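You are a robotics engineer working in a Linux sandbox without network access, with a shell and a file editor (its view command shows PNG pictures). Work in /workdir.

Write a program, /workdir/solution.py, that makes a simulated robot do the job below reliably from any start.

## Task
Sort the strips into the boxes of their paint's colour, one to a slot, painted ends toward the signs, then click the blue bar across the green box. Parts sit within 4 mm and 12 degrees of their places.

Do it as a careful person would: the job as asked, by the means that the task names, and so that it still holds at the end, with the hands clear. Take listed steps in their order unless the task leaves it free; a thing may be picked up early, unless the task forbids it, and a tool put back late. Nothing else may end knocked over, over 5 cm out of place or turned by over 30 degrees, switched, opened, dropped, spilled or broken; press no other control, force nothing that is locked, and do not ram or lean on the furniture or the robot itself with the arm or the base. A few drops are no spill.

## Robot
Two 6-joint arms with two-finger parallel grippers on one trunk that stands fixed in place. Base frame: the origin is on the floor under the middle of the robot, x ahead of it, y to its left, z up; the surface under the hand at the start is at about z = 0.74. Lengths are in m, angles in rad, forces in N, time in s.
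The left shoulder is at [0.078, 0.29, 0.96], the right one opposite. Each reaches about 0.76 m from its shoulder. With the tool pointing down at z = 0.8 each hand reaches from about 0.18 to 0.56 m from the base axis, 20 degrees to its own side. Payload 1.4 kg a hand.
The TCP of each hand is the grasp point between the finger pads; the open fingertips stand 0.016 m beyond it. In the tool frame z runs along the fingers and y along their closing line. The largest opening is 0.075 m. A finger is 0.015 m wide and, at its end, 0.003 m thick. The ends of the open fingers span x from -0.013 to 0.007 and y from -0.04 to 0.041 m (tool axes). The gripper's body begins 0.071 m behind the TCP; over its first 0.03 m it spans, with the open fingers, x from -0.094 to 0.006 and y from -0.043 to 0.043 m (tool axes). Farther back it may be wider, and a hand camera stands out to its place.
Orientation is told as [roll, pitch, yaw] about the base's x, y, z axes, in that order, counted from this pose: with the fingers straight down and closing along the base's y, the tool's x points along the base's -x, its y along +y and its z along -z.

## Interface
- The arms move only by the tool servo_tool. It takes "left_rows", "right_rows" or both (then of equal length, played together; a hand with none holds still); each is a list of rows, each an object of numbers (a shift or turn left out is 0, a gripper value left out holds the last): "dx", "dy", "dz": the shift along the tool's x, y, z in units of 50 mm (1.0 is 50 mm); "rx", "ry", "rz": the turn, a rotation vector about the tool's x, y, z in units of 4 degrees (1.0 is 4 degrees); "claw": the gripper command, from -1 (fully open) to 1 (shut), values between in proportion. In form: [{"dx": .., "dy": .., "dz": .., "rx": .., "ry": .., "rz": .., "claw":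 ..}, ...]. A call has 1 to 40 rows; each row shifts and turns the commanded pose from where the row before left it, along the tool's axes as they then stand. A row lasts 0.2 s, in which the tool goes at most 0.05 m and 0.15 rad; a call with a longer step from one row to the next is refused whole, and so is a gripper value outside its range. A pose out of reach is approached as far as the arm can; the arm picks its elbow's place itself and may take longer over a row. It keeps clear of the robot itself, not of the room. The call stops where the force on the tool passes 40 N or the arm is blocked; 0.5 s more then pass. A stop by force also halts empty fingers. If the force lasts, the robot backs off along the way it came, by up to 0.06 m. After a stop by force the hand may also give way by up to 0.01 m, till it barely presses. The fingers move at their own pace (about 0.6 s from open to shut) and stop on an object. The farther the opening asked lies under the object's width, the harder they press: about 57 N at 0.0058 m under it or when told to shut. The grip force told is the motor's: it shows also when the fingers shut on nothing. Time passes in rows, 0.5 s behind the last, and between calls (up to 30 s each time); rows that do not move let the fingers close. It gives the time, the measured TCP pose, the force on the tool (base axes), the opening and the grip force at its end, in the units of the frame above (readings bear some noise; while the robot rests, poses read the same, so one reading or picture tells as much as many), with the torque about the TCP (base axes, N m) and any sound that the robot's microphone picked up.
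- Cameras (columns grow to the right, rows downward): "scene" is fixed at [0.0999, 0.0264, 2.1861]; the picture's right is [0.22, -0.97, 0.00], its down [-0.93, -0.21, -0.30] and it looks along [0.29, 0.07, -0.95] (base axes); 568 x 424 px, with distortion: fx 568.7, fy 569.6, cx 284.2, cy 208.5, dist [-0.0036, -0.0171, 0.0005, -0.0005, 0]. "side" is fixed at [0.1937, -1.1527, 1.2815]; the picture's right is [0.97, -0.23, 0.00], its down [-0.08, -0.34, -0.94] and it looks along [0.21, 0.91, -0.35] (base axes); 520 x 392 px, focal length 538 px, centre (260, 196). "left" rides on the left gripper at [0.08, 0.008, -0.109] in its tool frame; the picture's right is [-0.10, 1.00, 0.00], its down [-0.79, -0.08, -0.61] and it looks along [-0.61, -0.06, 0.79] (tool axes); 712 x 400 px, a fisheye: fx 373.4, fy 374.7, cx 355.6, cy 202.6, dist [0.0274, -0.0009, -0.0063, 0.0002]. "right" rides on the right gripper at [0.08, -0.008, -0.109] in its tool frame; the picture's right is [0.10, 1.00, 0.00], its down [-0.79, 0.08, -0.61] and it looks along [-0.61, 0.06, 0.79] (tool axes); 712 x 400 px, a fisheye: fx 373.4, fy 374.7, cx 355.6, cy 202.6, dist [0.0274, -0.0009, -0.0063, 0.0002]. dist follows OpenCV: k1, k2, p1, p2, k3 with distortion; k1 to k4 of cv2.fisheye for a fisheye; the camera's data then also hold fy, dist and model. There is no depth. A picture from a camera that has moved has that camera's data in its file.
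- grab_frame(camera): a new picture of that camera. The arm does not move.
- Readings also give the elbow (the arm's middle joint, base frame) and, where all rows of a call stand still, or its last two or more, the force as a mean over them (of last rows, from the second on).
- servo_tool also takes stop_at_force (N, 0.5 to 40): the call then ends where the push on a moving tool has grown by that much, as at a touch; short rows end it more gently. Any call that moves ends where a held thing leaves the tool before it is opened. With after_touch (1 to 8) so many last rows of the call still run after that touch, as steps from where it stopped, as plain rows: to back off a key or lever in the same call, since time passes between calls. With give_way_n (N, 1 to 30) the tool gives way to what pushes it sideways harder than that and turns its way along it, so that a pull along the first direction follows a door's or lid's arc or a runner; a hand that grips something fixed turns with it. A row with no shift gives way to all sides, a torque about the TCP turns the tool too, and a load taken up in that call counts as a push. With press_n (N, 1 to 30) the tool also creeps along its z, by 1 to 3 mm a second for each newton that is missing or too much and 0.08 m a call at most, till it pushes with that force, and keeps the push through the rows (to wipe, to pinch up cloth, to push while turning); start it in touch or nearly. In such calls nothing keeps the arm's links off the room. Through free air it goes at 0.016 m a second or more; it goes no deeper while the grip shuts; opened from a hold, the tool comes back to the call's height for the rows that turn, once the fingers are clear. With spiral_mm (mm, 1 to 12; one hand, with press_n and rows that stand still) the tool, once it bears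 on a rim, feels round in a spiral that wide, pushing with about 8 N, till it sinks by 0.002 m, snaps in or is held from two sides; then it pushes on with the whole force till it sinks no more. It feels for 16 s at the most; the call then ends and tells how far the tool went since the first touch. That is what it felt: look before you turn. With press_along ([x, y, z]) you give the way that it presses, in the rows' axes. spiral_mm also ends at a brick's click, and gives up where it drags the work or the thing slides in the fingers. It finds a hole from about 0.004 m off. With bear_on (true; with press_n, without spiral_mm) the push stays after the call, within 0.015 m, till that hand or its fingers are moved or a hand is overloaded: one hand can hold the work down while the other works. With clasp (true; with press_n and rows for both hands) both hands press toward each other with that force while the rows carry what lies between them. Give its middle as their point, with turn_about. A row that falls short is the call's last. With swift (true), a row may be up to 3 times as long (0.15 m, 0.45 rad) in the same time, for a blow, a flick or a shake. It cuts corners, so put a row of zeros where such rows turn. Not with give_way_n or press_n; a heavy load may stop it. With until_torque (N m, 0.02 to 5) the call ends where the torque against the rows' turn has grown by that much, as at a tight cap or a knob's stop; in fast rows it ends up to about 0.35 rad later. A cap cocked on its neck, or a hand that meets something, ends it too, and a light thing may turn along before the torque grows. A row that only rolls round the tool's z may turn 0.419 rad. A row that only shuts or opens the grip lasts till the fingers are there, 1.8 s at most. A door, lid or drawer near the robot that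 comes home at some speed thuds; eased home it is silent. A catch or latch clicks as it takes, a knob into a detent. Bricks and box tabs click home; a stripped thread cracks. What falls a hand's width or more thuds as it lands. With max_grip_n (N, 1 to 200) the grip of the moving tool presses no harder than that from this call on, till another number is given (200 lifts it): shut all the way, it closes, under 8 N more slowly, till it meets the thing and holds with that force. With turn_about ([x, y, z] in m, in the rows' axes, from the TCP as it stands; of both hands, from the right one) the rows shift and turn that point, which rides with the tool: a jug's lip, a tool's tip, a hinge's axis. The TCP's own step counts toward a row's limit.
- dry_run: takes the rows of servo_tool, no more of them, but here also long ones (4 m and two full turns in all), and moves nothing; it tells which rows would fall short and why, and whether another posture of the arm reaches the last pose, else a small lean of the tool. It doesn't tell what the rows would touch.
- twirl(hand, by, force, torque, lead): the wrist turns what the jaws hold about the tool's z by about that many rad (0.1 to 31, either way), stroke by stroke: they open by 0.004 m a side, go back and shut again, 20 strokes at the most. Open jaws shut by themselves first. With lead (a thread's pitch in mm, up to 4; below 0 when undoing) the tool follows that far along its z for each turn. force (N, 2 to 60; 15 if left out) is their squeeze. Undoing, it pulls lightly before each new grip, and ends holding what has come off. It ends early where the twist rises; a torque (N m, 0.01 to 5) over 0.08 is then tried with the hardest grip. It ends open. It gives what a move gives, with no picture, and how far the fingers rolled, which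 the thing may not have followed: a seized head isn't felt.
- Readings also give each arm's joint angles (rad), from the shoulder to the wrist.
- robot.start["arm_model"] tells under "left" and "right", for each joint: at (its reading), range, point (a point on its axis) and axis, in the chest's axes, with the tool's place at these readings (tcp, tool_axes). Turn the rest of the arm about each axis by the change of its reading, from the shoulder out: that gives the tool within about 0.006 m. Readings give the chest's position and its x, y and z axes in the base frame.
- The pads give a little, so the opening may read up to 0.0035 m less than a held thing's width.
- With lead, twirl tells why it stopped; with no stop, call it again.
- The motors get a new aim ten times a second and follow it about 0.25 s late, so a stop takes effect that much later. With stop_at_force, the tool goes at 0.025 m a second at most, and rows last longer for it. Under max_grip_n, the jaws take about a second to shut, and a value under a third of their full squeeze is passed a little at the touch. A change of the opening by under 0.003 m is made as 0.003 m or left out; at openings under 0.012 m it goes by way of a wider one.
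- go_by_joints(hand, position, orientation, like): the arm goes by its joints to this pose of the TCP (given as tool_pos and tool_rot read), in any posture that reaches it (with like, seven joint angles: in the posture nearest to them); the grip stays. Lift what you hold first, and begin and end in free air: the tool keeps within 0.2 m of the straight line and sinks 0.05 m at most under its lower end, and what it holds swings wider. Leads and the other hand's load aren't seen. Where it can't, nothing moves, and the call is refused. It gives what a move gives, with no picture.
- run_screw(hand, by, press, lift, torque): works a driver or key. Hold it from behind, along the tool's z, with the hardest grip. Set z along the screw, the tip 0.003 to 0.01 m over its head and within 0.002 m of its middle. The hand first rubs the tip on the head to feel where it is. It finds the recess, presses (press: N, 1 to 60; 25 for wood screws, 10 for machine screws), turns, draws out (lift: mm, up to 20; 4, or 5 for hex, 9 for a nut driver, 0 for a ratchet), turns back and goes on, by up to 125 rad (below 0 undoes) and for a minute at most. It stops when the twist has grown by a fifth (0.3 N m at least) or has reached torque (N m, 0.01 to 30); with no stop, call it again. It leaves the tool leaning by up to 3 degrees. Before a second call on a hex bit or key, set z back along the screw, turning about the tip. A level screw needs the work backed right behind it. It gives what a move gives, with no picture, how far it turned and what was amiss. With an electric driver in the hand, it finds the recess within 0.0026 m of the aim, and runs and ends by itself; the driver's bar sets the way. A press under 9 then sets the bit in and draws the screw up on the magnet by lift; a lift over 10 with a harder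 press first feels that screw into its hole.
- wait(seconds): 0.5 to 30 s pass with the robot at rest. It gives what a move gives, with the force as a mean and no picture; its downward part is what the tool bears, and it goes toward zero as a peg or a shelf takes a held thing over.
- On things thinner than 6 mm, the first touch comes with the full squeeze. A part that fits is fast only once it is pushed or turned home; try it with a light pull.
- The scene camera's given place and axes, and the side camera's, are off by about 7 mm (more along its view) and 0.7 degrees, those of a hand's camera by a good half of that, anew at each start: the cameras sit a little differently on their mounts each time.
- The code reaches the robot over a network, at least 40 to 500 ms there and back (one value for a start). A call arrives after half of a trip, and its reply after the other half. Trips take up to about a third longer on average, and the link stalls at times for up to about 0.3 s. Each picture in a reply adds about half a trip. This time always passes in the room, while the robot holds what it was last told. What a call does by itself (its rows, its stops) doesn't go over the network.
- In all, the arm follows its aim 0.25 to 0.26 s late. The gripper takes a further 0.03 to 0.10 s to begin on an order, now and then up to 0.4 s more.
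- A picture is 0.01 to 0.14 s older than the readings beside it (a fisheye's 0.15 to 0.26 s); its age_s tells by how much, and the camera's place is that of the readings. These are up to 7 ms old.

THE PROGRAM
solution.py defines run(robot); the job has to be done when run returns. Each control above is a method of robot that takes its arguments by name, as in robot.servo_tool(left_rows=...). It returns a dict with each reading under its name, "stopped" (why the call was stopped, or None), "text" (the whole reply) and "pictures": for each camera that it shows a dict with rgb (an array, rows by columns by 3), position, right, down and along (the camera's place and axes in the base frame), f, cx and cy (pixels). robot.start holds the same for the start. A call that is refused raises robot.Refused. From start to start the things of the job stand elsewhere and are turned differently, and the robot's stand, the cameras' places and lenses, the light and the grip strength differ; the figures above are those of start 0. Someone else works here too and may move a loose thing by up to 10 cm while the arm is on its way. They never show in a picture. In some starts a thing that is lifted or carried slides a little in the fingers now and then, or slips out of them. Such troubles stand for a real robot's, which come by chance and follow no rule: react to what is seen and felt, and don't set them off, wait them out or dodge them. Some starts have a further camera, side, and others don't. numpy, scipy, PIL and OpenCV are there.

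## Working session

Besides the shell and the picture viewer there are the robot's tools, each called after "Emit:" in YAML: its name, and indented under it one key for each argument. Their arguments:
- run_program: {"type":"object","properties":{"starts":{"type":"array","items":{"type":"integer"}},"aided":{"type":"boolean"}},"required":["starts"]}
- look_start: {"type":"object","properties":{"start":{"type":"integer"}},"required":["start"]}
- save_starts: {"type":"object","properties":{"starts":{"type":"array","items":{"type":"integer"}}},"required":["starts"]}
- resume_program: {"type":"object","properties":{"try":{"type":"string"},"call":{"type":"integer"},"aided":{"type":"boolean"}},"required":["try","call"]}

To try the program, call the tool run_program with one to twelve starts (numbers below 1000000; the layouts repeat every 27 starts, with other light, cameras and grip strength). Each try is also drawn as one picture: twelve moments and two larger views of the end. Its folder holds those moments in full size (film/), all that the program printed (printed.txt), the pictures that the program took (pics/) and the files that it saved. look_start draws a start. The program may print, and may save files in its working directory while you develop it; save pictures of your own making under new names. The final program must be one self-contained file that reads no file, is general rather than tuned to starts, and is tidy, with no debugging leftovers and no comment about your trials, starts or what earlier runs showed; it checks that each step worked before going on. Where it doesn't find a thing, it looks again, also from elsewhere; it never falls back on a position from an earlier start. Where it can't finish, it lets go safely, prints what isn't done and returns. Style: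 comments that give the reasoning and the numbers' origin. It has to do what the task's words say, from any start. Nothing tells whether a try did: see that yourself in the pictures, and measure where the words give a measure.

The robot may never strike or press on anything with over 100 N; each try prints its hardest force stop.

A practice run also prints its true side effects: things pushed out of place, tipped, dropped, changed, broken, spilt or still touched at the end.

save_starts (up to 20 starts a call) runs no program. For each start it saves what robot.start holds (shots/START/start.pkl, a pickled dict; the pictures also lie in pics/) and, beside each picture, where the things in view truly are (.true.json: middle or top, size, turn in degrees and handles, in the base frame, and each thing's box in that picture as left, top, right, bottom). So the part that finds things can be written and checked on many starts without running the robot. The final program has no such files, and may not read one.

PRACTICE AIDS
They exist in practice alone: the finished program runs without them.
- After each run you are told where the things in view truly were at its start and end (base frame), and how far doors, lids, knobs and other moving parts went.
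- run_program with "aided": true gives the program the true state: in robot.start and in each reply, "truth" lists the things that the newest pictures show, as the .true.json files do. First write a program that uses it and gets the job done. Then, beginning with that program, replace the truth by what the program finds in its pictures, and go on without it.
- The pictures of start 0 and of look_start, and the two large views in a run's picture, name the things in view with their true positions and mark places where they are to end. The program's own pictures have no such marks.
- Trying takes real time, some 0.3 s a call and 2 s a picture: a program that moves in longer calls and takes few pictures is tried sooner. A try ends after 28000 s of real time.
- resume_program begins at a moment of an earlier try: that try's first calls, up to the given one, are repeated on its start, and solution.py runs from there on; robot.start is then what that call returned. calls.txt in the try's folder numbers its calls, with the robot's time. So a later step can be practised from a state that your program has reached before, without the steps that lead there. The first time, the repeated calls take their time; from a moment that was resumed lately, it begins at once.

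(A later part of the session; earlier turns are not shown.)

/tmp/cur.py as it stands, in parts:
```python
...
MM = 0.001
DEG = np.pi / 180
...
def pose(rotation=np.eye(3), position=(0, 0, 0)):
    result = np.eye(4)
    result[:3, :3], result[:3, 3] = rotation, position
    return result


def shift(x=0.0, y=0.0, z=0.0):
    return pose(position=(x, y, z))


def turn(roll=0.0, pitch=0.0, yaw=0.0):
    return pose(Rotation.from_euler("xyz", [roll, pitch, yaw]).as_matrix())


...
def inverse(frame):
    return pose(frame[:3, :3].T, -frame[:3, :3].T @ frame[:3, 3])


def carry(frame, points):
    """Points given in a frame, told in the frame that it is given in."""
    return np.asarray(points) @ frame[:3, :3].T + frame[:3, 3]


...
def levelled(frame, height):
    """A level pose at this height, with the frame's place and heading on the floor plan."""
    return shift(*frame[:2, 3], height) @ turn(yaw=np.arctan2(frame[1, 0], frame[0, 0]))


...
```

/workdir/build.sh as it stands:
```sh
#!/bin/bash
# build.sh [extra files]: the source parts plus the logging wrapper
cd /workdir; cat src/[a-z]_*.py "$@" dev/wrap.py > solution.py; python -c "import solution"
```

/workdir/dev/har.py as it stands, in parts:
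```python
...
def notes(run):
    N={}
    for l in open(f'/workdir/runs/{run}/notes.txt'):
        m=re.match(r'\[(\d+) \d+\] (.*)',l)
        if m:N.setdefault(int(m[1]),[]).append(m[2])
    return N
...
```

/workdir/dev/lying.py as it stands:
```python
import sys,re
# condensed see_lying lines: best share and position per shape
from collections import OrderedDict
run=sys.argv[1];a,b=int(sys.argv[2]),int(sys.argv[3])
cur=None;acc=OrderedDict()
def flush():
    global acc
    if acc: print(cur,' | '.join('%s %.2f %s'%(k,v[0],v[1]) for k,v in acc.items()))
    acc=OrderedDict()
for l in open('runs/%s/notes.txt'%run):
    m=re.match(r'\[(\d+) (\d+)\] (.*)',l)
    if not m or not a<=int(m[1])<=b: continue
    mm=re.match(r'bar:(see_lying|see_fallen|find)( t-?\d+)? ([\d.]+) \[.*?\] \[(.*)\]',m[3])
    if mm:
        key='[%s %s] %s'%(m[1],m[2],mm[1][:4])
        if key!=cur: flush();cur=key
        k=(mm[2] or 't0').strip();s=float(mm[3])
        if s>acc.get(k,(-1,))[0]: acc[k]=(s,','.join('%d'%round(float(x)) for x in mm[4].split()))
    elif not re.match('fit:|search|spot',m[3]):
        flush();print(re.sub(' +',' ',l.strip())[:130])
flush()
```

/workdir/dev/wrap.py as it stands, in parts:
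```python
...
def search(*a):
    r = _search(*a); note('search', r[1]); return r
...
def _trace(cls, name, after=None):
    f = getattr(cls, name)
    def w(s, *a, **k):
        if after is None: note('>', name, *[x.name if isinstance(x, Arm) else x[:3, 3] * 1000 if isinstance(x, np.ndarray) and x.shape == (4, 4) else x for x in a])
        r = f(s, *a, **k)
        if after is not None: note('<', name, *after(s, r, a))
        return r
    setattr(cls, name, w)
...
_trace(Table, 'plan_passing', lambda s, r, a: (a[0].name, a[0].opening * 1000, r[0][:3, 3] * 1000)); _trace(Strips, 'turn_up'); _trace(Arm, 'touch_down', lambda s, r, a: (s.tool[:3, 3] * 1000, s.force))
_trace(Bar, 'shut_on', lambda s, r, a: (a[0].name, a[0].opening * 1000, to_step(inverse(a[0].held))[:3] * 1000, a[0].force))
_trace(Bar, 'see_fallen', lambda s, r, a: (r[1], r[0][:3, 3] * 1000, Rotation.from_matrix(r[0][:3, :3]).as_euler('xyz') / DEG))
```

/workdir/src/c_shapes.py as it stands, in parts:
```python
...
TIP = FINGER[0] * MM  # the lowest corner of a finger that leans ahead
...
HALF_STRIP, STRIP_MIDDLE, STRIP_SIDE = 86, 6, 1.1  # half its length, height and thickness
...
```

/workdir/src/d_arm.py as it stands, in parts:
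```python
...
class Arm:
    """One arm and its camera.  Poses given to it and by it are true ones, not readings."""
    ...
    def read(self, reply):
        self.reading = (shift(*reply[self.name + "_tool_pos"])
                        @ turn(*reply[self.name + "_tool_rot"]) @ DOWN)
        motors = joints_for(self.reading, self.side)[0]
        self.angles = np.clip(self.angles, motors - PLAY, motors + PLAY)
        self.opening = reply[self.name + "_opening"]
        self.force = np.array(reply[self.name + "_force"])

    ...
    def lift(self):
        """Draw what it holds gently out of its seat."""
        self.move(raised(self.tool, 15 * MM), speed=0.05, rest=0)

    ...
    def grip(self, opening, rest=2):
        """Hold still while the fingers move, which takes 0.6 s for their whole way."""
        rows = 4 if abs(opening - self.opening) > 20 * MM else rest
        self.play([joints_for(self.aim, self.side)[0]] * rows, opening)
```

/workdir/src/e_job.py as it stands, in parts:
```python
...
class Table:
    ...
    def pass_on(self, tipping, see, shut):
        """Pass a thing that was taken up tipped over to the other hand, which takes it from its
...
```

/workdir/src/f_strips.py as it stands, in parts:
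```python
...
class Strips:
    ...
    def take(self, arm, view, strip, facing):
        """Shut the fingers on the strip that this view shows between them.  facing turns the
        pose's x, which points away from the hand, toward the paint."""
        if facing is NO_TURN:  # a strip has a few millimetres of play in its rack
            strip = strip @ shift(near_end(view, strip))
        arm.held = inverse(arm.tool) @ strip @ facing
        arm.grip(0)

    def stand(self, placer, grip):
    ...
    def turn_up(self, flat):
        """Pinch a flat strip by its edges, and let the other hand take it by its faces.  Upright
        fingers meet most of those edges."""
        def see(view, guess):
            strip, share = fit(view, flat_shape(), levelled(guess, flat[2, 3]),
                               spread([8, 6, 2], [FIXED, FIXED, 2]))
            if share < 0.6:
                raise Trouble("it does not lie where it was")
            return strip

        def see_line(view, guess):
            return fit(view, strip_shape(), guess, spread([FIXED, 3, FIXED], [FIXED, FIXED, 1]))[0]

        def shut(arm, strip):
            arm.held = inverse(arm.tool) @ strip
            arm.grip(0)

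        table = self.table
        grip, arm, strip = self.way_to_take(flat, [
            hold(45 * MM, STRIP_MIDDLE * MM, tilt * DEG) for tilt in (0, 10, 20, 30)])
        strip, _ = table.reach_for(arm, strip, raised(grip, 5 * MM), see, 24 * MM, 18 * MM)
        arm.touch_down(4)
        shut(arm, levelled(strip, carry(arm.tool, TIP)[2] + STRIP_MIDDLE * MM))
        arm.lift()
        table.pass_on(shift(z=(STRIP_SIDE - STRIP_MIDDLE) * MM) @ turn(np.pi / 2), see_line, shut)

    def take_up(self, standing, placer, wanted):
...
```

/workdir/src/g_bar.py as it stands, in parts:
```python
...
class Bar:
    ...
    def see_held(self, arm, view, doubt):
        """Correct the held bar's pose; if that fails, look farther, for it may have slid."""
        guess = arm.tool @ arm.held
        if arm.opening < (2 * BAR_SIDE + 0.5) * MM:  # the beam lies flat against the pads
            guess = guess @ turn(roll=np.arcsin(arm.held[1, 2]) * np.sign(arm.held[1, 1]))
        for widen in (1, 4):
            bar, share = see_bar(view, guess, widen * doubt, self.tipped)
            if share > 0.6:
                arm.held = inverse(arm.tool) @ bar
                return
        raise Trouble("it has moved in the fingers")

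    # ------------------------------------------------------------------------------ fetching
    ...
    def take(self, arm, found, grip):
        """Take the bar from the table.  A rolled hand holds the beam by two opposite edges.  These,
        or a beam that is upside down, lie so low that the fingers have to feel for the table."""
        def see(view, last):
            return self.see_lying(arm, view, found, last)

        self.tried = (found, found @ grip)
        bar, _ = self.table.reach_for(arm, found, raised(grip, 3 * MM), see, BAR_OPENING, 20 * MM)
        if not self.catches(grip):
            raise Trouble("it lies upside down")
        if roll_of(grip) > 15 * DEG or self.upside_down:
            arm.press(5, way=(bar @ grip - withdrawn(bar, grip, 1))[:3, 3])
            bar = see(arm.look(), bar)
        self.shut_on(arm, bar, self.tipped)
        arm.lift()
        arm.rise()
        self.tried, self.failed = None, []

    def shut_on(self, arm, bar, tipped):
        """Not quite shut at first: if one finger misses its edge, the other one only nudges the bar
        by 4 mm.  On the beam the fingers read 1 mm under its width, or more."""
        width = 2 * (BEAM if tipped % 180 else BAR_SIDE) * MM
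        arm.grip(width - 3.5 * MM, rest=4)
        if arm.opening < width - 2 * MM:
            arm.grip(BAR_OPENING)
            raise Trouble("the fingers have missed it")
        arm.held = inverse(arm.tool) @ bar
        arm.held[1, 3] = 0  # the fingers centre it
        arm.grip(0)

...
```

Emit:
run_program:
  starts: [578,571,568,573]
  aided: true

```text
start 578: the program ran to its end; ended at 391 s after 256 calls; force stops 0; side effects: none; picture: runs/055_start578/film.png
truly, at the start (base frame, m): yellow-tipped strip middle [0.378, 0.384, 0.766], turned -75.0 degrees; green-tipped strip middle [0.384, 0.362, 0.766], turned -75.0 degrees; green-tipped strip middle [0.389, 0.341, 0.766], turned 105.0 degrees; yellow-tipped strip middle [0.395, 0.32, 0.766], turned -75.0 degrees; green-tipped strip middle [0.401, 0.299, 0.766], turned -75.0 degrees; yellow-tipped strip middle [0.407, 0.277, 0.766], turned 105.0 degrees; yellow-tipped strip middle [0.412, 0.256, 0.766], turned -75.0 degrees; green-tipped strip middle [0.418, 0.235, 0.766], turned -75.0 degrees; green-tipped strip middle [0.448, -0.254, 0.766], turned -98.0 degrees; red-tipped strip middle [0.445, -0.276, 0.766], turned 82.0 degrees; green-tipped strip middle [0.442, -0.298, 0.766], turned -98.0 degrees; green-tipped strip middle [0.439, -0.32, 0.766], turned -98.0 degrees; red-tipped strip middle [0.436, -0.341, 0.766], turned -98.0 degrees; red-tipped strip middle [0.433, -0.363, 0.766], turned -98.0 degrees; green-tipped strip middle [0.43, -0.385, 0.766], turned 82.0 degrees; red-tipped strip middle [0.427, -0.407, 0.766], turned -98.0 degrees
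truly, at the end (base frame, m): yellow-tipped strip middle [0.378, 0.384, 0.766], turned -75.0 degrees; green-tipped strip middle [0.384, 0.362, 0.766], turned -75.0 degrees; green-tipped strip middle [0.511, 0.067, 0.766], turned -90.0 degrees; yellow-tipped strip middle [0.395, 0.32, 0.766], turned -75.0 degrees; green-tipped strip middle [0.401, 0.299, 0.766], turned -75.0 degrees; yellow-tipped strip middle [0.51, 0.185, 0.766], turned -90.0 degrees; yellow-tipped strip middle [0.412, 0.256, 0.766], turned -75.0 degrees; green-tipped strip middle [0.418, 0.235, 0.766], turned -75.0 degrees; green-tipped strip middle [0.448, -0.255, 0.766], turned -98.0 degrees; red-tipped strip middle [0.511, -0.206, 0.766], turned -90.0 degrees; green-tipped strip middle [0.442, -0.298, 0.766], turned -98.0 degrees; green-tipped strip middle [0.439, -0.32, 0.766], turned -98.0 degrees; red-tipped strip middle [0.436, -0.342, 0.766], turned -98.0 degrees; red-tipped strip middle [0.433, -0.363, 0.766], turned -98.0 degrees; green-tipped strip middle [0.51, -0.087, 0.766], turned -90.0 degrees; red-tipped strip middle [0.427, -0.407, 0.766], turned -98.0 degrees

start 571: the program ran to its end; ended at 385 s after 235 calls; force stops 0; side effects: none; picture: runs/055_start571/film.png
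truly, at the start (base frame, m): yellow-tipped strip middle [0.502, 0.466, 0.766], turned -85.0 degrees; green-tipped strip middle [0.504, 0.444, 0.766], turned -85.0 degrees; green-tipped strip middle [0.505, 0.423, 0.766], turned 95.0 degrees; yellow-tipped strip middle [0.507, 0.401, 0.766], turned -85.0 degrees; green-tipped strip middle [0.509, 0.379, 0.766], turned -85.0 degrees; yellow-tipped strip middle [0.511, 0.357, 0.766], turned 95.0 degrees; yellow-tipped strip middle [0.513, 0.335, 0.766], turned -85.0 degrees; green-tipped strip middle [0.515, 0.313, 0.766], turned -85.0 degrees; green-tipped strip middle [0.431, -0.243, 0.766], turned -88.0 degrees; red-tipped strip middle [0.431, -0.265, 0.766], turned 92.0 degrees; green-tipped strip middle [0.432, -0.287, 0.766], turned -88.0 degrees; green-tipped strip middle [0.433, -0.309, 0.766], turned -88.0 degrees; red-tipped strip middle [0.434, -0.331, 0.766], turned -88.0 degrees; red-tipped strip middle [0.435, -0.353, 0.766], turned -88.0 degrees; green-tipped strip middle [0.436, -0.375, 0.766], turned 92.0 degrees; red-tipped strip middle [0.437, -0.397, 0.766], turned -88.0 degrees
truly, at the end (base frame, m): yellow-tipped strip middle [0.502, 0.466, 0.766], turned -85.0 degrees; green-tipped strip middle [0.504, 0.444, 0.766], turned -85.0 degrees; green-tipped strip middle [0.511, 0.117, 0.766], turned -90.0 degrees; yellow-tipped strip middle [0.507, 0.401, 0.766], turned -85.0 degrees; green-tipped strip middle [0.509, 0.379, 0.766], turned -85.0 degrees; yellow-tipped strip middle [0.511, 0.236, 0.766], turned -90.0 degrees; yellow-tipped strip middle [0.513, 0.335, 0.766], turned -85.0 degrees; green-tipped strip middle [0.515, 0.313, 0.766], turned -85.0 degrees; green-tipped strip middle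 [0.431, -0.243, 0.766], turned -88.0 degrees; red-tipped strip middle [0.511, -0.156, 0.766], turned -90.0 degrees; green-tipped strip middle [0.432, -0.287, 0.766], turned -88.0 degrees; green-tipped strip middle [0.433, -0.309, 0.766], turned -88.0 degrees; red-tipped strip middle [0.434, -0.331, 0.766], turned -88.0 degrees; red-tipped strip middle [0.435, -0.353, 0.766], turned -88.0 degrees; green-tipped strip middle [0.51, -0.037, 0.766], turned -90.0 degrees; red-tipped strip middle [0.437, -0.397, 0.766], turned -88.0 degrees

start 568: the program ran to its end; ended at 424 s after 288 calls; force stops 0; side effects: none; picture: runs/055_start568/film.png
truly, at the start (base frame, m): yellow-tipped strip middle [0.458, 0.58, 0.766], turned -66.0 degrees; green-tipped strip middle [0.467, 0.56, 0.766], turned -66.0 degrees; green-tipped strip middle [0.476, 0.539, 0.766], turned 114.0 degrees; yellow-tipped strip middle [0.485, 0.519, 0.766], turned -66.0 degrees; green-tipped strip middle [0.494, 0.499, 0.766], turned -66.0 degrees; yellow-tipped strip middle [0.503, 0.479, 0.766], turned 114.0 degrees; yellow-tipped strip middle [0.512, 0.459, 0.766], turned -66.0 degrees; green-tipped strip middle [0.521, 0.439, 0.766], turned -66.0 degrees; green-tipped strip middle [0.547, -0.145, 0.766], turned -81.0 degrees; red-tipped strip middle [0.55, -0.167, 0.766], turned 99.0 degrees; green-tipped strip middle [0.554, -0.188, 0.766], turned -81.0 degrees; green-tipped strip middle [0.557, -0.21, 0.766], turned -81.0 degrees; red-tipped strip middle [0.561, -0.232, 0.766], turned -81.0 degrees; red-tipped strip middle [0.565, -0.253, 0.766], turned -81.0 degrees; green-tipped strip middle [0.568, -0.275, 0.766], turned 99.0 degrees; red-tipped strip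 middle [0.572, -0.297, 0.766], turned -81.0 degrees
truly, at the end (base frame, m): yellow-tipped strip middle [0.458, 0.58, 0.766], turned -66.0 degrees; green-tipped strip middle [0.467, 0.56, 0.766], turned -66.0 degrees; green-tipped strip middle [0.56, 0.217, 0.766], turned -90.0 degrees; yellow-tipped strip middle [0.485, 0.52, 0.766], turned -66.0 degrees; green-tipped strip middle [0.493, 0.5, 0.766], turned -66.0 degrees; yellow-tipped strip middle [0.561, 0.336, 0.766], turned -90.0 degrees; yellow-tipped strip middle [0.511, 0.459, 0.766], turned -66.0 degrees; green-tipped strip middle [0.52, 0.439, 0.766], turned -66.0 degrees; green-tipped strip middle [0.547, -0.145, 0.766], turned -81.0 degrees; red-tipped strip middle [0.56, -0.056, 0.766], turned -90.0 degrees; green-tipped strip middle [0.554, -0.188, 0.766], turned -81.0 degrees; green-tipped strip middle [0.557, -0.21, 0.766], turned -81.0 degrees; red-tipped strip middle [0.561, -0.232, 0.766], turned -81.0 degrees; red-tipped strip middle [0.565, -0.253, 0.766], turned -81.0 degrees; green-tipped strip middle [0.561, 0.063, 0.766], turned -90.0 degrees; red-tipped strip middle [0.572, -0.297, 0.766], turned -81.0 degrees

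start 573: the program ran to its end; ended at 390 s after 250 calls; force stops 0; side effects: none; picture: runs/055_start573/film.png
truly, at the start (base frame, m): yellow-tipped strip middle [0.485, 0.429, 0.766], turned -97.0 degrees; green-tipped strip middle [0.482, 0.407, 0.766], turned -97.0 degrees; green-tipped strip middle [0.48, 0.385, 0.766], turned 83.0 degrees; yellow-tipped strip middle [0.477, 0.363, 0.766], turned -97.0 degrees; green-tipped strip middle [0.474, 0.342, 0.766], turned -97.0 degrees; yellow-tipped strip middle [0.472, 0.32, 0.766], turned 83.0 degrees; yellow-tipped strip middle [0.469, 0.298, 0.766], turned -97.0 degrees; green-tipped strip middle [0.466, 0.276, 0.766], turned -97.0 degrees; green-tipped strip middle [0.523, -0.297, 0.766], turned -104.0 degrees; red-tipped strip middle [0.517, -0.318, 0.766], turned 76.0 degrees; green-tipped strip middle [0.512, -0.34, 0.766], turned -104.0 degrees; green-tipped strip middle [0.507, -0.361, 0.766], turned -104.0 degrees; red-tipped strip middle [0.502, -0.383, 0.766], turned -104.0 degrees; red-tipped strip middle [0.497, -0.404, 0.766], turned -104.0 degrees; green-tipped strip middle [0.492, -0.425, 0.766], turned 76.0 degrees; red-tipped strip middle [0.487, -0.447, 0.766], turned -104.0 degrees
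truly, at the end (base frame, m): yellow-tipped strip middle [0.485, 0.429, 0.766], turned -97.0 degrees; green-tipped strip middle [0.482, 0.407, 0.766], turned -97.0 degrees; green-tipped strip middle [0.511, 0.067, 0.766], turned -90.0 degrees; yellow-tipped strip middle [0.477, 0.364, 0.766], turned -97.0 degrees; green-tipped strip middle [0.474, 0.342, 0.766], turned -97.0 degrees; yellow-tipped strip middle [0.511, 0.186, 0.766], turned -90.0 degrees; yellow-tipped strip middle [0.469, 0.298, 0.766], turned -97.0 degrees; green-tipped strip middle [0.466, 0.276, 0.766], turned -97.0 degrees; green-tipped strip middle [0.523, -0.297, 0.766], turned -104.0 degrees; red-tipped strip middle [0.511, -0.206, 0.766], turned -90.0 degrees; green-tipped strip middle [0.512, -0.34, 0.766], turned -104.0 degrees; green-tipped strip middle [0.507, -0.361, 0.766], turned -104.0 degrees; red-tipped strip middle [0.502, -0.383, 0.766], turned -104.0 degrees; red-tipped strip middle [0.497, -0.404, 0.766], turned -104.0 degrees; green-tipped strip middle [0.51, -0.087, 0.766], turned -90.0 degrees; red-tipped strip middle [0.487, -0.447, 0.766], turned -104.0 degrees
```

```bash
cd /workdir && cat src/[a-z]_*.py > solution.py; grep -hE 'TROUBLE|RELAX|STOP' runs/055_*/notes.txt | tr -s ' ' | cut -c1-110
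```

```text
[23 125] RELAX 4.4 -0.5 seen [ 0.08 -1.02 0. ] read [ 0.18 -0.37 0.18]
[35 191] RELAX 5.4 0.4 seen [-0. -0.03 -0. ] read [0. 0. 0.]
[40 209] TROUBLE see_held it has moved in the fingers
[44 240] RELAX 8.8 1.0 seen [1. 1.5 0. ] read [1.11 1.73 1. ]
[57 321] RELAX 5.8 0.1 seen [-0.01 -0.05 -0. ] read [-0.12 -0.84 0.28]
[72 396] RELAX 6.1 -0.5 seen [-0.11 0.47 0. ] read [0.39 0.34 0.25]
[22 127] RELAX 6.1 1.2 seen [0.14 0.99 0. ] read [-0.26 1.18 0.79]
[35 202] RELAX 7.4 -0.2 seen [-0.13 0.28 0. ] read [-0.03 0.01 -0.01]
[46 276] RELAX 5.7 -1.6 seen [-0.03 0.69 -0. ] read [-0.13 0.42 0.17]
[61 355] RELAX 12.6 1.9 seen [-0.03 -0.06 0. ] read [-0.03 -0.14 0.16]
[23 126] RELAX 5.5 -0.9 seen [ 0.09 -0.98 0. ] read [-0.21 -0.7 0.2 ]
[38 205] RELAX 5.7 -0.2 seen [ 0.35 -2.13 -0. ] read [-0.15 -1. 0.35]
[50 281] RELAX 10.5 -0.4 seen [-0.02 0.52 0. ] read [-0.02 0.13 0.21]
[64 356] RELAX 9.9 -0.2 seen [0.27 0.97 0. ] read [-0.03 0.21 0.35]
[22 128] RELAX 5.8 -0.9 seen [-0.24 -2.2 -0. ] read [-0.24 -0.62 0.14]
[35 202] RELAX 9.0 -0.6 seen [-0.65 -3.57 -0. ] read [-1.16 -2.96 1.14]
[46 278] RELAX 4.8 -1.7 seen [ 0.06 3.57 -0. ] read [-0.84 2.27 0.95]
[62 357] RELAX 5.1 0.6 seen [ 0.14 -0.6 -0. ] read [0.04 0.01 0.2 ]
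```

```bash
cd /workdir && python - <<'EOF'
import glob,re,numpy as np
rows=[]
for f in glob.glob('runs/05[145]_*/notes.txt'):
    t=None
    for l in open(f):
        m=re.search(r'< take \[(.*)\]',l)
        if m: t=[float(x) for x in m[1].split()]
        elif '> put_down' in l: t=None
        m=re.search(r'fit:see_held ([\d.]+) \[(.*?)\]',l)
        if m and t:
            s=[float(x) for x in m[2].split()];rows.append((t[1],s[1],s[5],float(m[1])));t=None
r=np.array(rows);print(len(r))
print('take y std %.2f max %.2f'%(r[:,0].std(),abs(r[:,0]).max()),'corr',np.corrcoef(r[:,0],r[:,1])[0,1],'slope',np.polyfit(r[:,0],r[:,1],1),'resid',(r[:,1]-np.polyval(np.polyfit(r[:,0],r[:,1],1),r[:,0])).std(),'yaw std',r[:,2].std())
print(r[np.argsort(-abs(r[:,0]))[:8]]);print(r[np.argsort(r[:,3])[:5]])
EOF
awk -F'[][ ]+' '$2>=35 && $2<=40' runs/055_start578/notes.txt | grep -E 'end|see_held|take' | tr -s ' ' | cut -c1-100 | tail -8
```

```text
219
take y std 0.85 max 4.40 corr 0.9433399847917524 slope [0.85835711 0.01654236] resid 0.2554190660251625 yaw std 6.281489839649274
[[-4.4  -3.46 10.95  0.94]
 [-2.63 -2.03  7.93  0.75]
 [-2.33 -1.   12.63  0.55]
 [ 2.28  2.2   0.54  0.91]
 [ 2.22  1.92 -9.72  0.78]
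 [ 2.2   1.81 -2.54  1.  ]
 [ 2.17  1.83 -0.67  0.96]
 [-2.15 -2.06  6.2   0.67]]
[[-0.33 -0.11 -0.94  0.44]
 [-2.33 -1.   12.63  0.55]
 [-0.87 -0.44 12.22  0.55]
 [ 0.26 -0.16  0.98  0.56]
 [ 0.6  -0.1  -0.42  0.6 ]]
[36 202] end 0.1
[36 202] end -0.1
[36 202] end -0.1
[36 204] < take [-31.64 -4.4 11.42]
[37 212] fit:see_held 0.94 [-0. -3.46 0. 0. -0. 10.95] [512.12 174.73 802.84]
[37 212] end -0.0
[38 218] fit:see_held 0.94 [ 0. -0.21 -0. 0. -0. -2.19] [514.43 180.73 784.57]
[38 218] end -0.2
```

```bash
cd /workdir && awk -F'[][ ]+' '$2>=39 && $2<=40' runs/055_start578/notes.txt | grep -E 'end|see_held|take|TROUB' | tr -s ' ' | cut -c1-100 | head -6; awk -F'[][ ]+' '$2>=39 && $2<=40' runs/055_start568/notes.txt | grep -E 'end|see_held|take|TROUB' | tr -s ' ' | cut -c1-100 | head -4
python - <<'EOF'
def sub(p, a, b):
    s = open(p).read(); assert s.count(a) == 1, (p, a, s.count(a)); open(p, 'w').write(s.replace(a, b))
with open('src/d_arm.py', 'a') as f:
    f.write('''
    def shut_on(self, thing):
        """Take hold of a thing that has this pose.  The fingers centre it."""
        self.held = inverse(self.tool) @ thing
        self.held[1, 3] = 0
        self.grip(0)
''')
sub('src/f_strips.py', '''        arm.held = inverse(arm.tool) @ strip @ facing
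        arm.grip(0)
''', '''        arm.shut_on(strip @ facing)
''')
sub('src/f_strips.py', '''        def shut(arm, strip):
            arm.held = inverse(arm.tool) @ strip
            arm.grip(0)

''', '')
sub('src/f_strips.py', '''        shut(arm, levelled(strip, carry(arm.tool, TIP)[2] + STRIP_MIDDLE * MM))
        arm.lift()
        table.pass_on(shift(z=(STRIP_SIDE - STRIP_MIDDLE) * MM) @ turn(np.pi / 2), see_line, shut)
''', '''        arm.shut_on(levelled(strip, carry(arm.tool, TIP)[2] + STRIP_MIDDLE * MM))
        arm.lift()
        tipping = shift(z=(STRIP_SIDE - STRIP_MIDDLE) * MM) @ turn(roll=90 * DEG)
        table.pass_on(tipping, see_line, Arm.shut_on)
''')
sub('src/g_bar.py', '''        arm.held = inverse(arm.tool) @ bar
        arm.held[1, 3] = 0  # the fingers centre it
        arm.grip(0)
''', '''        arm.shut_on(bar)
''')
s = open('src/g_bar.py').read()
s = s.replace('self.shut_on(', 'self.close_on(').replace('def shut_on(', 'def close_on(')
open('src/g_bar.py', 'w').write(s)
sub('dev/wrap.py', "_trace(Bar, 'shut_on'", "_trace(Bar, 'close_on'")
EOF
awk 'length>100{print FILENAME": "FNR}' src/*.py; grep -n 'close_on\|shut_on' src/*.py | cut -c1-140; for r in 570 571; do grep -B6 -A3 'TROUBLE see_lying' runs/051_start$r/notes.txt | grep -v ' t90\| t-90\| t180' | tr -s ' ' | cut -c1-110; done; python dev/lying.py 051_start572 150 161 | cut -c1-120
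```

```text
[40 209] fit:see_held 0.9 [ 0. 0.07 -0. 0. -0. -4.62] [554.96 348.01 795.25]
[40 209] end 3.9
[40 209] TROUBLE see_held it has moved in the fingers
[40 227] > take_up [338.74 35.65 746. ] left [-32.38 0. 12.42]
src/d_arm.py:240:    def shut_on(self, thing):
src/f_strips.py:94:        arm.shut_on(strip @ facing)
src/f_strips.py:144:        arm.shut_on(levelled(strip, carry(arm.tool, TIP)[2] + STRIP_MIDDLE * MM))
src/f_strips.py:147:        table.pass_on(tipping, see_line, Arm.shut_on)
src/g_bar.py:285:        self.close_on(arm, bar, self.tipped)
src/g_bar.py:290:    def close_on(self, arm, bar, tipped):
src/g_bar.py:298:        arm.shut_on(bar)
src/g_bar.py:309:        self.table.pass_on(lying(self.tipped), see, lambda arm, bar: self.close_on(arm, bar, 0))
[156 937] fit:see_lying 0.0 [0. 0. 0. 0. 0. 0.] [ 313.45 -165.92 756. ]
[156 937] fit:see_lying 0.0 [0. 0. 0. 0. 0. 0.] [ 313.45 -165.92 756. ]
[156 937] fit:see_lying 0.0 [0. 0. 0. 0. 0. 0.] [ 313.45 -165.92 756. ]
[156 937] TROUBLE see_lying it is not where it was
[157 945] fit:overviews 0.91 [ -1.98 -4.5 -6.45 -0. 0. -24.83] [509.15 -53.56 740.96]
[157 945] spot blue [ 267. -142.] 90.0 0.87
[157 945] bar:find 0.94 [-0.04 0.98 -0.01 -0. -0. -1.55] [ 266.02 -142.04 755.99]
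[172 880] fit:see_lying 0.35 [ 5.31 -6.91 0.84 0. 8.14 -6.31] [680.39 175.81 756.84]
[172 880] fit:see_lying 0.21 [-3.93 11.71 1.37 -0. 5.75 -3.23] [663.58 163.59 757.37]
[172 880] fit:see_lying 0.28 [ 2.1 1.32 9.37 -0.02 12.83 -13.35] [672.82 171.27 765.36]
[172 880] TROUBLE see_lying it is not where it was
[173 887] fit:overviews 0.73 [ 11.75 -20.81 -3.93 -0. 0.01 9.4 ] [530.36 18.07 741.55]
[173 887] spot blue [684. 98.] 98.0 0.58
[173 887] bar:find 0.84 [-0.23 0.19 -0. 0. 0. 21.93] [683.85 97.75 756. ]
[150 895] < find_board [array([0., 0., 0.]), array([697.9381, 84.5115, 744.6536])] 672.33
[151 895] find t0 0.71 721,484,756 | t90 0.47 724,485,756 | t-90 0.57 719,484,756 | t180 0.55 726,487,756
[151 895] > fetch left [721.26 484.32 756. ] [-45.38 -7.88 10.85]
[151 895] > take left [721.26 484.32 756. ] [-45.38 -7.88 10.85]
[152 910] see_ t0 0.98 726,491,756 | t90 0.54 725,487,756 | t-90 0.43 733,488,756 | t180 0.55 723,498,762
[153 916] see_ t0 0.96 725,492,756 | t90 0.34 730,484,755 | t-90 0.50 731,493,755 | t180 0.56 723,498,762
[154 925] see_ t0 0.92 729,493,756 | t90 0.49 730,489,755 | t-90 0.49 736,493,754 | t180 0.55 736,492,751
[154 925] TROUBLE reach_for a thing lies out of reach
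[155 933] find t0 0.70 721,484,756 | t90 0.49 725,486,756 | t-90 0.58 720,483,756 | t180 0.55 726,487,756
[155 933] > fetch left [721.36 484.29 756. ] [-33.4 -7.69 10.58]
[155 933] > take left [721.36 484.29 756. ] [-33.4 -7.69 10.58]
[156 946] see_ t0 0.98 728,485,755 | t90 0.41 726,487,756 | t-90 0.48 739,478,753 | t180 0.65 729,484,763
[157 949] see_ t0 0.96 728,487,755 | t90 0.44 728,486,756 | t-90 0.51 735,484,755 | t180 0.65 729,485,763
[158 961] see_ t0 0.89 728,493,755 | t90 0.48 729,488,756 | t-90 0.45 732,495,756 | t180 0.42 732,491,756
[159 969] see_ t0 0.89 729,493,754 | t90 0.46 730,488,755 | t-90 0.49 735,493,754 | t180 0.46 730,498,755
[159 969] TROUBLE reach_for a thing lies out of reach
[160 979] find t0 0.77 721,484,756 | t90 0.54 721,484,756 | t-90 0.57 719,483,756 | t180 0.55 726,487,756
[160 979] > fetch left [721.16 484.24 756. ] [-27.95 -10.12 11.24]
[160 979] > take left [721.16 484.24 756. ] [-27.95 -10.12 11.24]
[161 986] see_ t0 0.98 726,489,756 | t90 0.57 726,486,756 | t-90 0.53 738,483,754 | t180 0.54 721,500,763
```

```bash
cd /workdir && sed -n 88,185p src/f_strips.py; ./build.sh && mkdir -p old/src_056 && cp src/*.py old/src_056/
```

```text
    def take(self, arm, view, strip, facing):
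        """Shut the fingers on the strip that this view shows between them.  facing turns the
        pose's x, which points away from the hand, toward the paint."""
        if facing is NO_TURN:  # a strip has a few millimetres of play in its rack
            strip = strip @ shift(near_end(view, strip))
        arm.shut_on(strip @ facing)

    def stand(self, placer, grip):
        """Get the strip to stand on the bare table, whether it is held or lost, and say where."""
        if not self.table.holder:
            strip, patches = self.find(placer)
            if patches is STRIP_PATCHES:
                return strip
            self.turn_up(strip)
        return self.table.put_down(placer, grip)

    def find(self, arm):
        """Look for a strip on the bare table: its pose, and whether it matches the pattern of one
        that stands or lies flat.  It scores 0.4 or more, clutter under 0.2."""
        table = self.table
        area = (0.15, table.boxes[arm][0, 3] + 0.12, -0.6, 0.7)
        for view in table.overviews(arm):
            view.screens = table.obstacles(arm, 8 * MM)
            for patches, top in ((STRIP_PATCHES, 2 * STRIP_MIDDLE), (FLAT_PATCHES, 2 * STRIP_SIDE)):
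                strip, score = spot(view, patches, top, ANY_YAW, area)
                if score > 0.28:
                    return raised(strip, STRIP_MIDDLE * MM), patches
        raise Trouble("it is not found")

    def way_to_take(self, strip, grips, *preferred):
        """The first grip, arm and pose with which a strip on the table can be reached."""
        ways = product(grips, self.table.arms, (strip, strip @ HALF_TURN))
        for grip, arm, facing in (*preferred, *ways):
            if arm.ease(facing @ grip) > 0 and self.table.hand_room(arm, facing @ grip) > 5 * MM:
                return grip, arm, facing
        raise Trouble("it lies out of reach")

    def turn_up(self, flat):
        """Pinch a flat strip by its edges, and let the other hand take it by its faces.  Upright
        fingers meet most of those edges."""
        def see(view, guess):
            strip, share = fit(view, flat_shape(), levelled(guess, flat[2, 3]),
                               spread([8, 6, 2], [FIXED, FIXED, 2]))
            if share < 0.6:
                raise Trouble("it does not lie where it was")
            return strip

        def see_line(view, guess):
            return fit(view, strip_shape(), guess, spread([FIXED, 3, FIXED], [FIXED, FIXED, 1]))[0]

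        table = self.table
        grip, arm, strip = self.way_to_take(flat, [
            hold(45 * MM, STRIP_MIDDLE * MM, tilt * DEG) for tilt in (0, 10, 20, 30)])
        strip, _ = table.reach_for(arm, strip, raised(grip, 5 * MM), see, 24 * MM, 18 * MM)
        arm.touch_down(4)
        arm.shut_on(levelled(strip, carry(arm.tool, TIP)[2] + STRIP_MIDDLE * MM))
        arm.lift()
        tipping = shift(z=(STRIP_SIDE - STRIP_MIDDLE) * MM) @ turn(roll=90 * DEG)
        table.pass_on(tipping, see_line, Arm.shut_on)

    def take_up(self, standing, placer, wanted):
        """Take a strip from the table: with the grip that is wanted, or else in any way, so that
        it can be put in a better place.  Says whether it is held as wanted."""
        table, shape = self.table, strip_shape(ends=True)
        grips = [strip_grip(tilt * DEG) for tilt in (20, 30, 38, 10, 0)]
        grip, arm, strip = self.way_to_take(standing, grips, (wanted, placer, standing))

        def see(view, guess):
            """First its line, then its place on that line, then both.  An error in height shifts
            it lengthwise by two or three times as much, hence the several beginnings."""
            line, _ = fit(view, strip_shape(), levelled(guess, standing[2, 3]),
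                          spread([FIXED, 7, FIXED], [FIXED, FIXED, 2]))
            rough, facing = lengthwise(view, line)
            return best_of(fit(view, shape, rough @ shift(along * MM) @ facing,
                               spread([4, 1, 1.5], [0.1, 1, 0.5]))
                           for along in (0, -6, 6, -12))[0] @ facing

        strip, _ = table.reach_for(arm, strip, raised(grip, 4 * MM), see, 30 * MM, 18 * MM)
        # Seen from above, a lone strip's height is uncertain.  Fingertips on the table settle it,
        # and its near end then tells where it stands lengthwise.
        arm.touch_down(4)
        view, tip = arm.look(), carry(arm.tool, TIP)
        strip, facing = lengthwise(view, levelled(strip, tip[2] + STRIP_MIDDLE * MM))
        for _ in range(3):
            strip = strip @ shift(z=carry(inverse(strip), tip)[2] + STRIP_MIDDLE * MM)
            if facing is NO_TURN:
                strip = strip @ shift(near_end(view, strip, 12))
            strip, share = refine(view, shape, strip @ facing, strip @ facing,
                                  spread([1, 2, 0.05], [0.1, 1, 1]))
            strip = strip @ facing
        if share < 0.7:
            raise Trouble("it is not between the fingers")
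        self.take(arm, view, strip, facing)
        return grip is wanted and facing is NO_TURN

    def see_held(self, arm, view):
        """Correct the held strip's pose: it twists a little as the pads take it.
```

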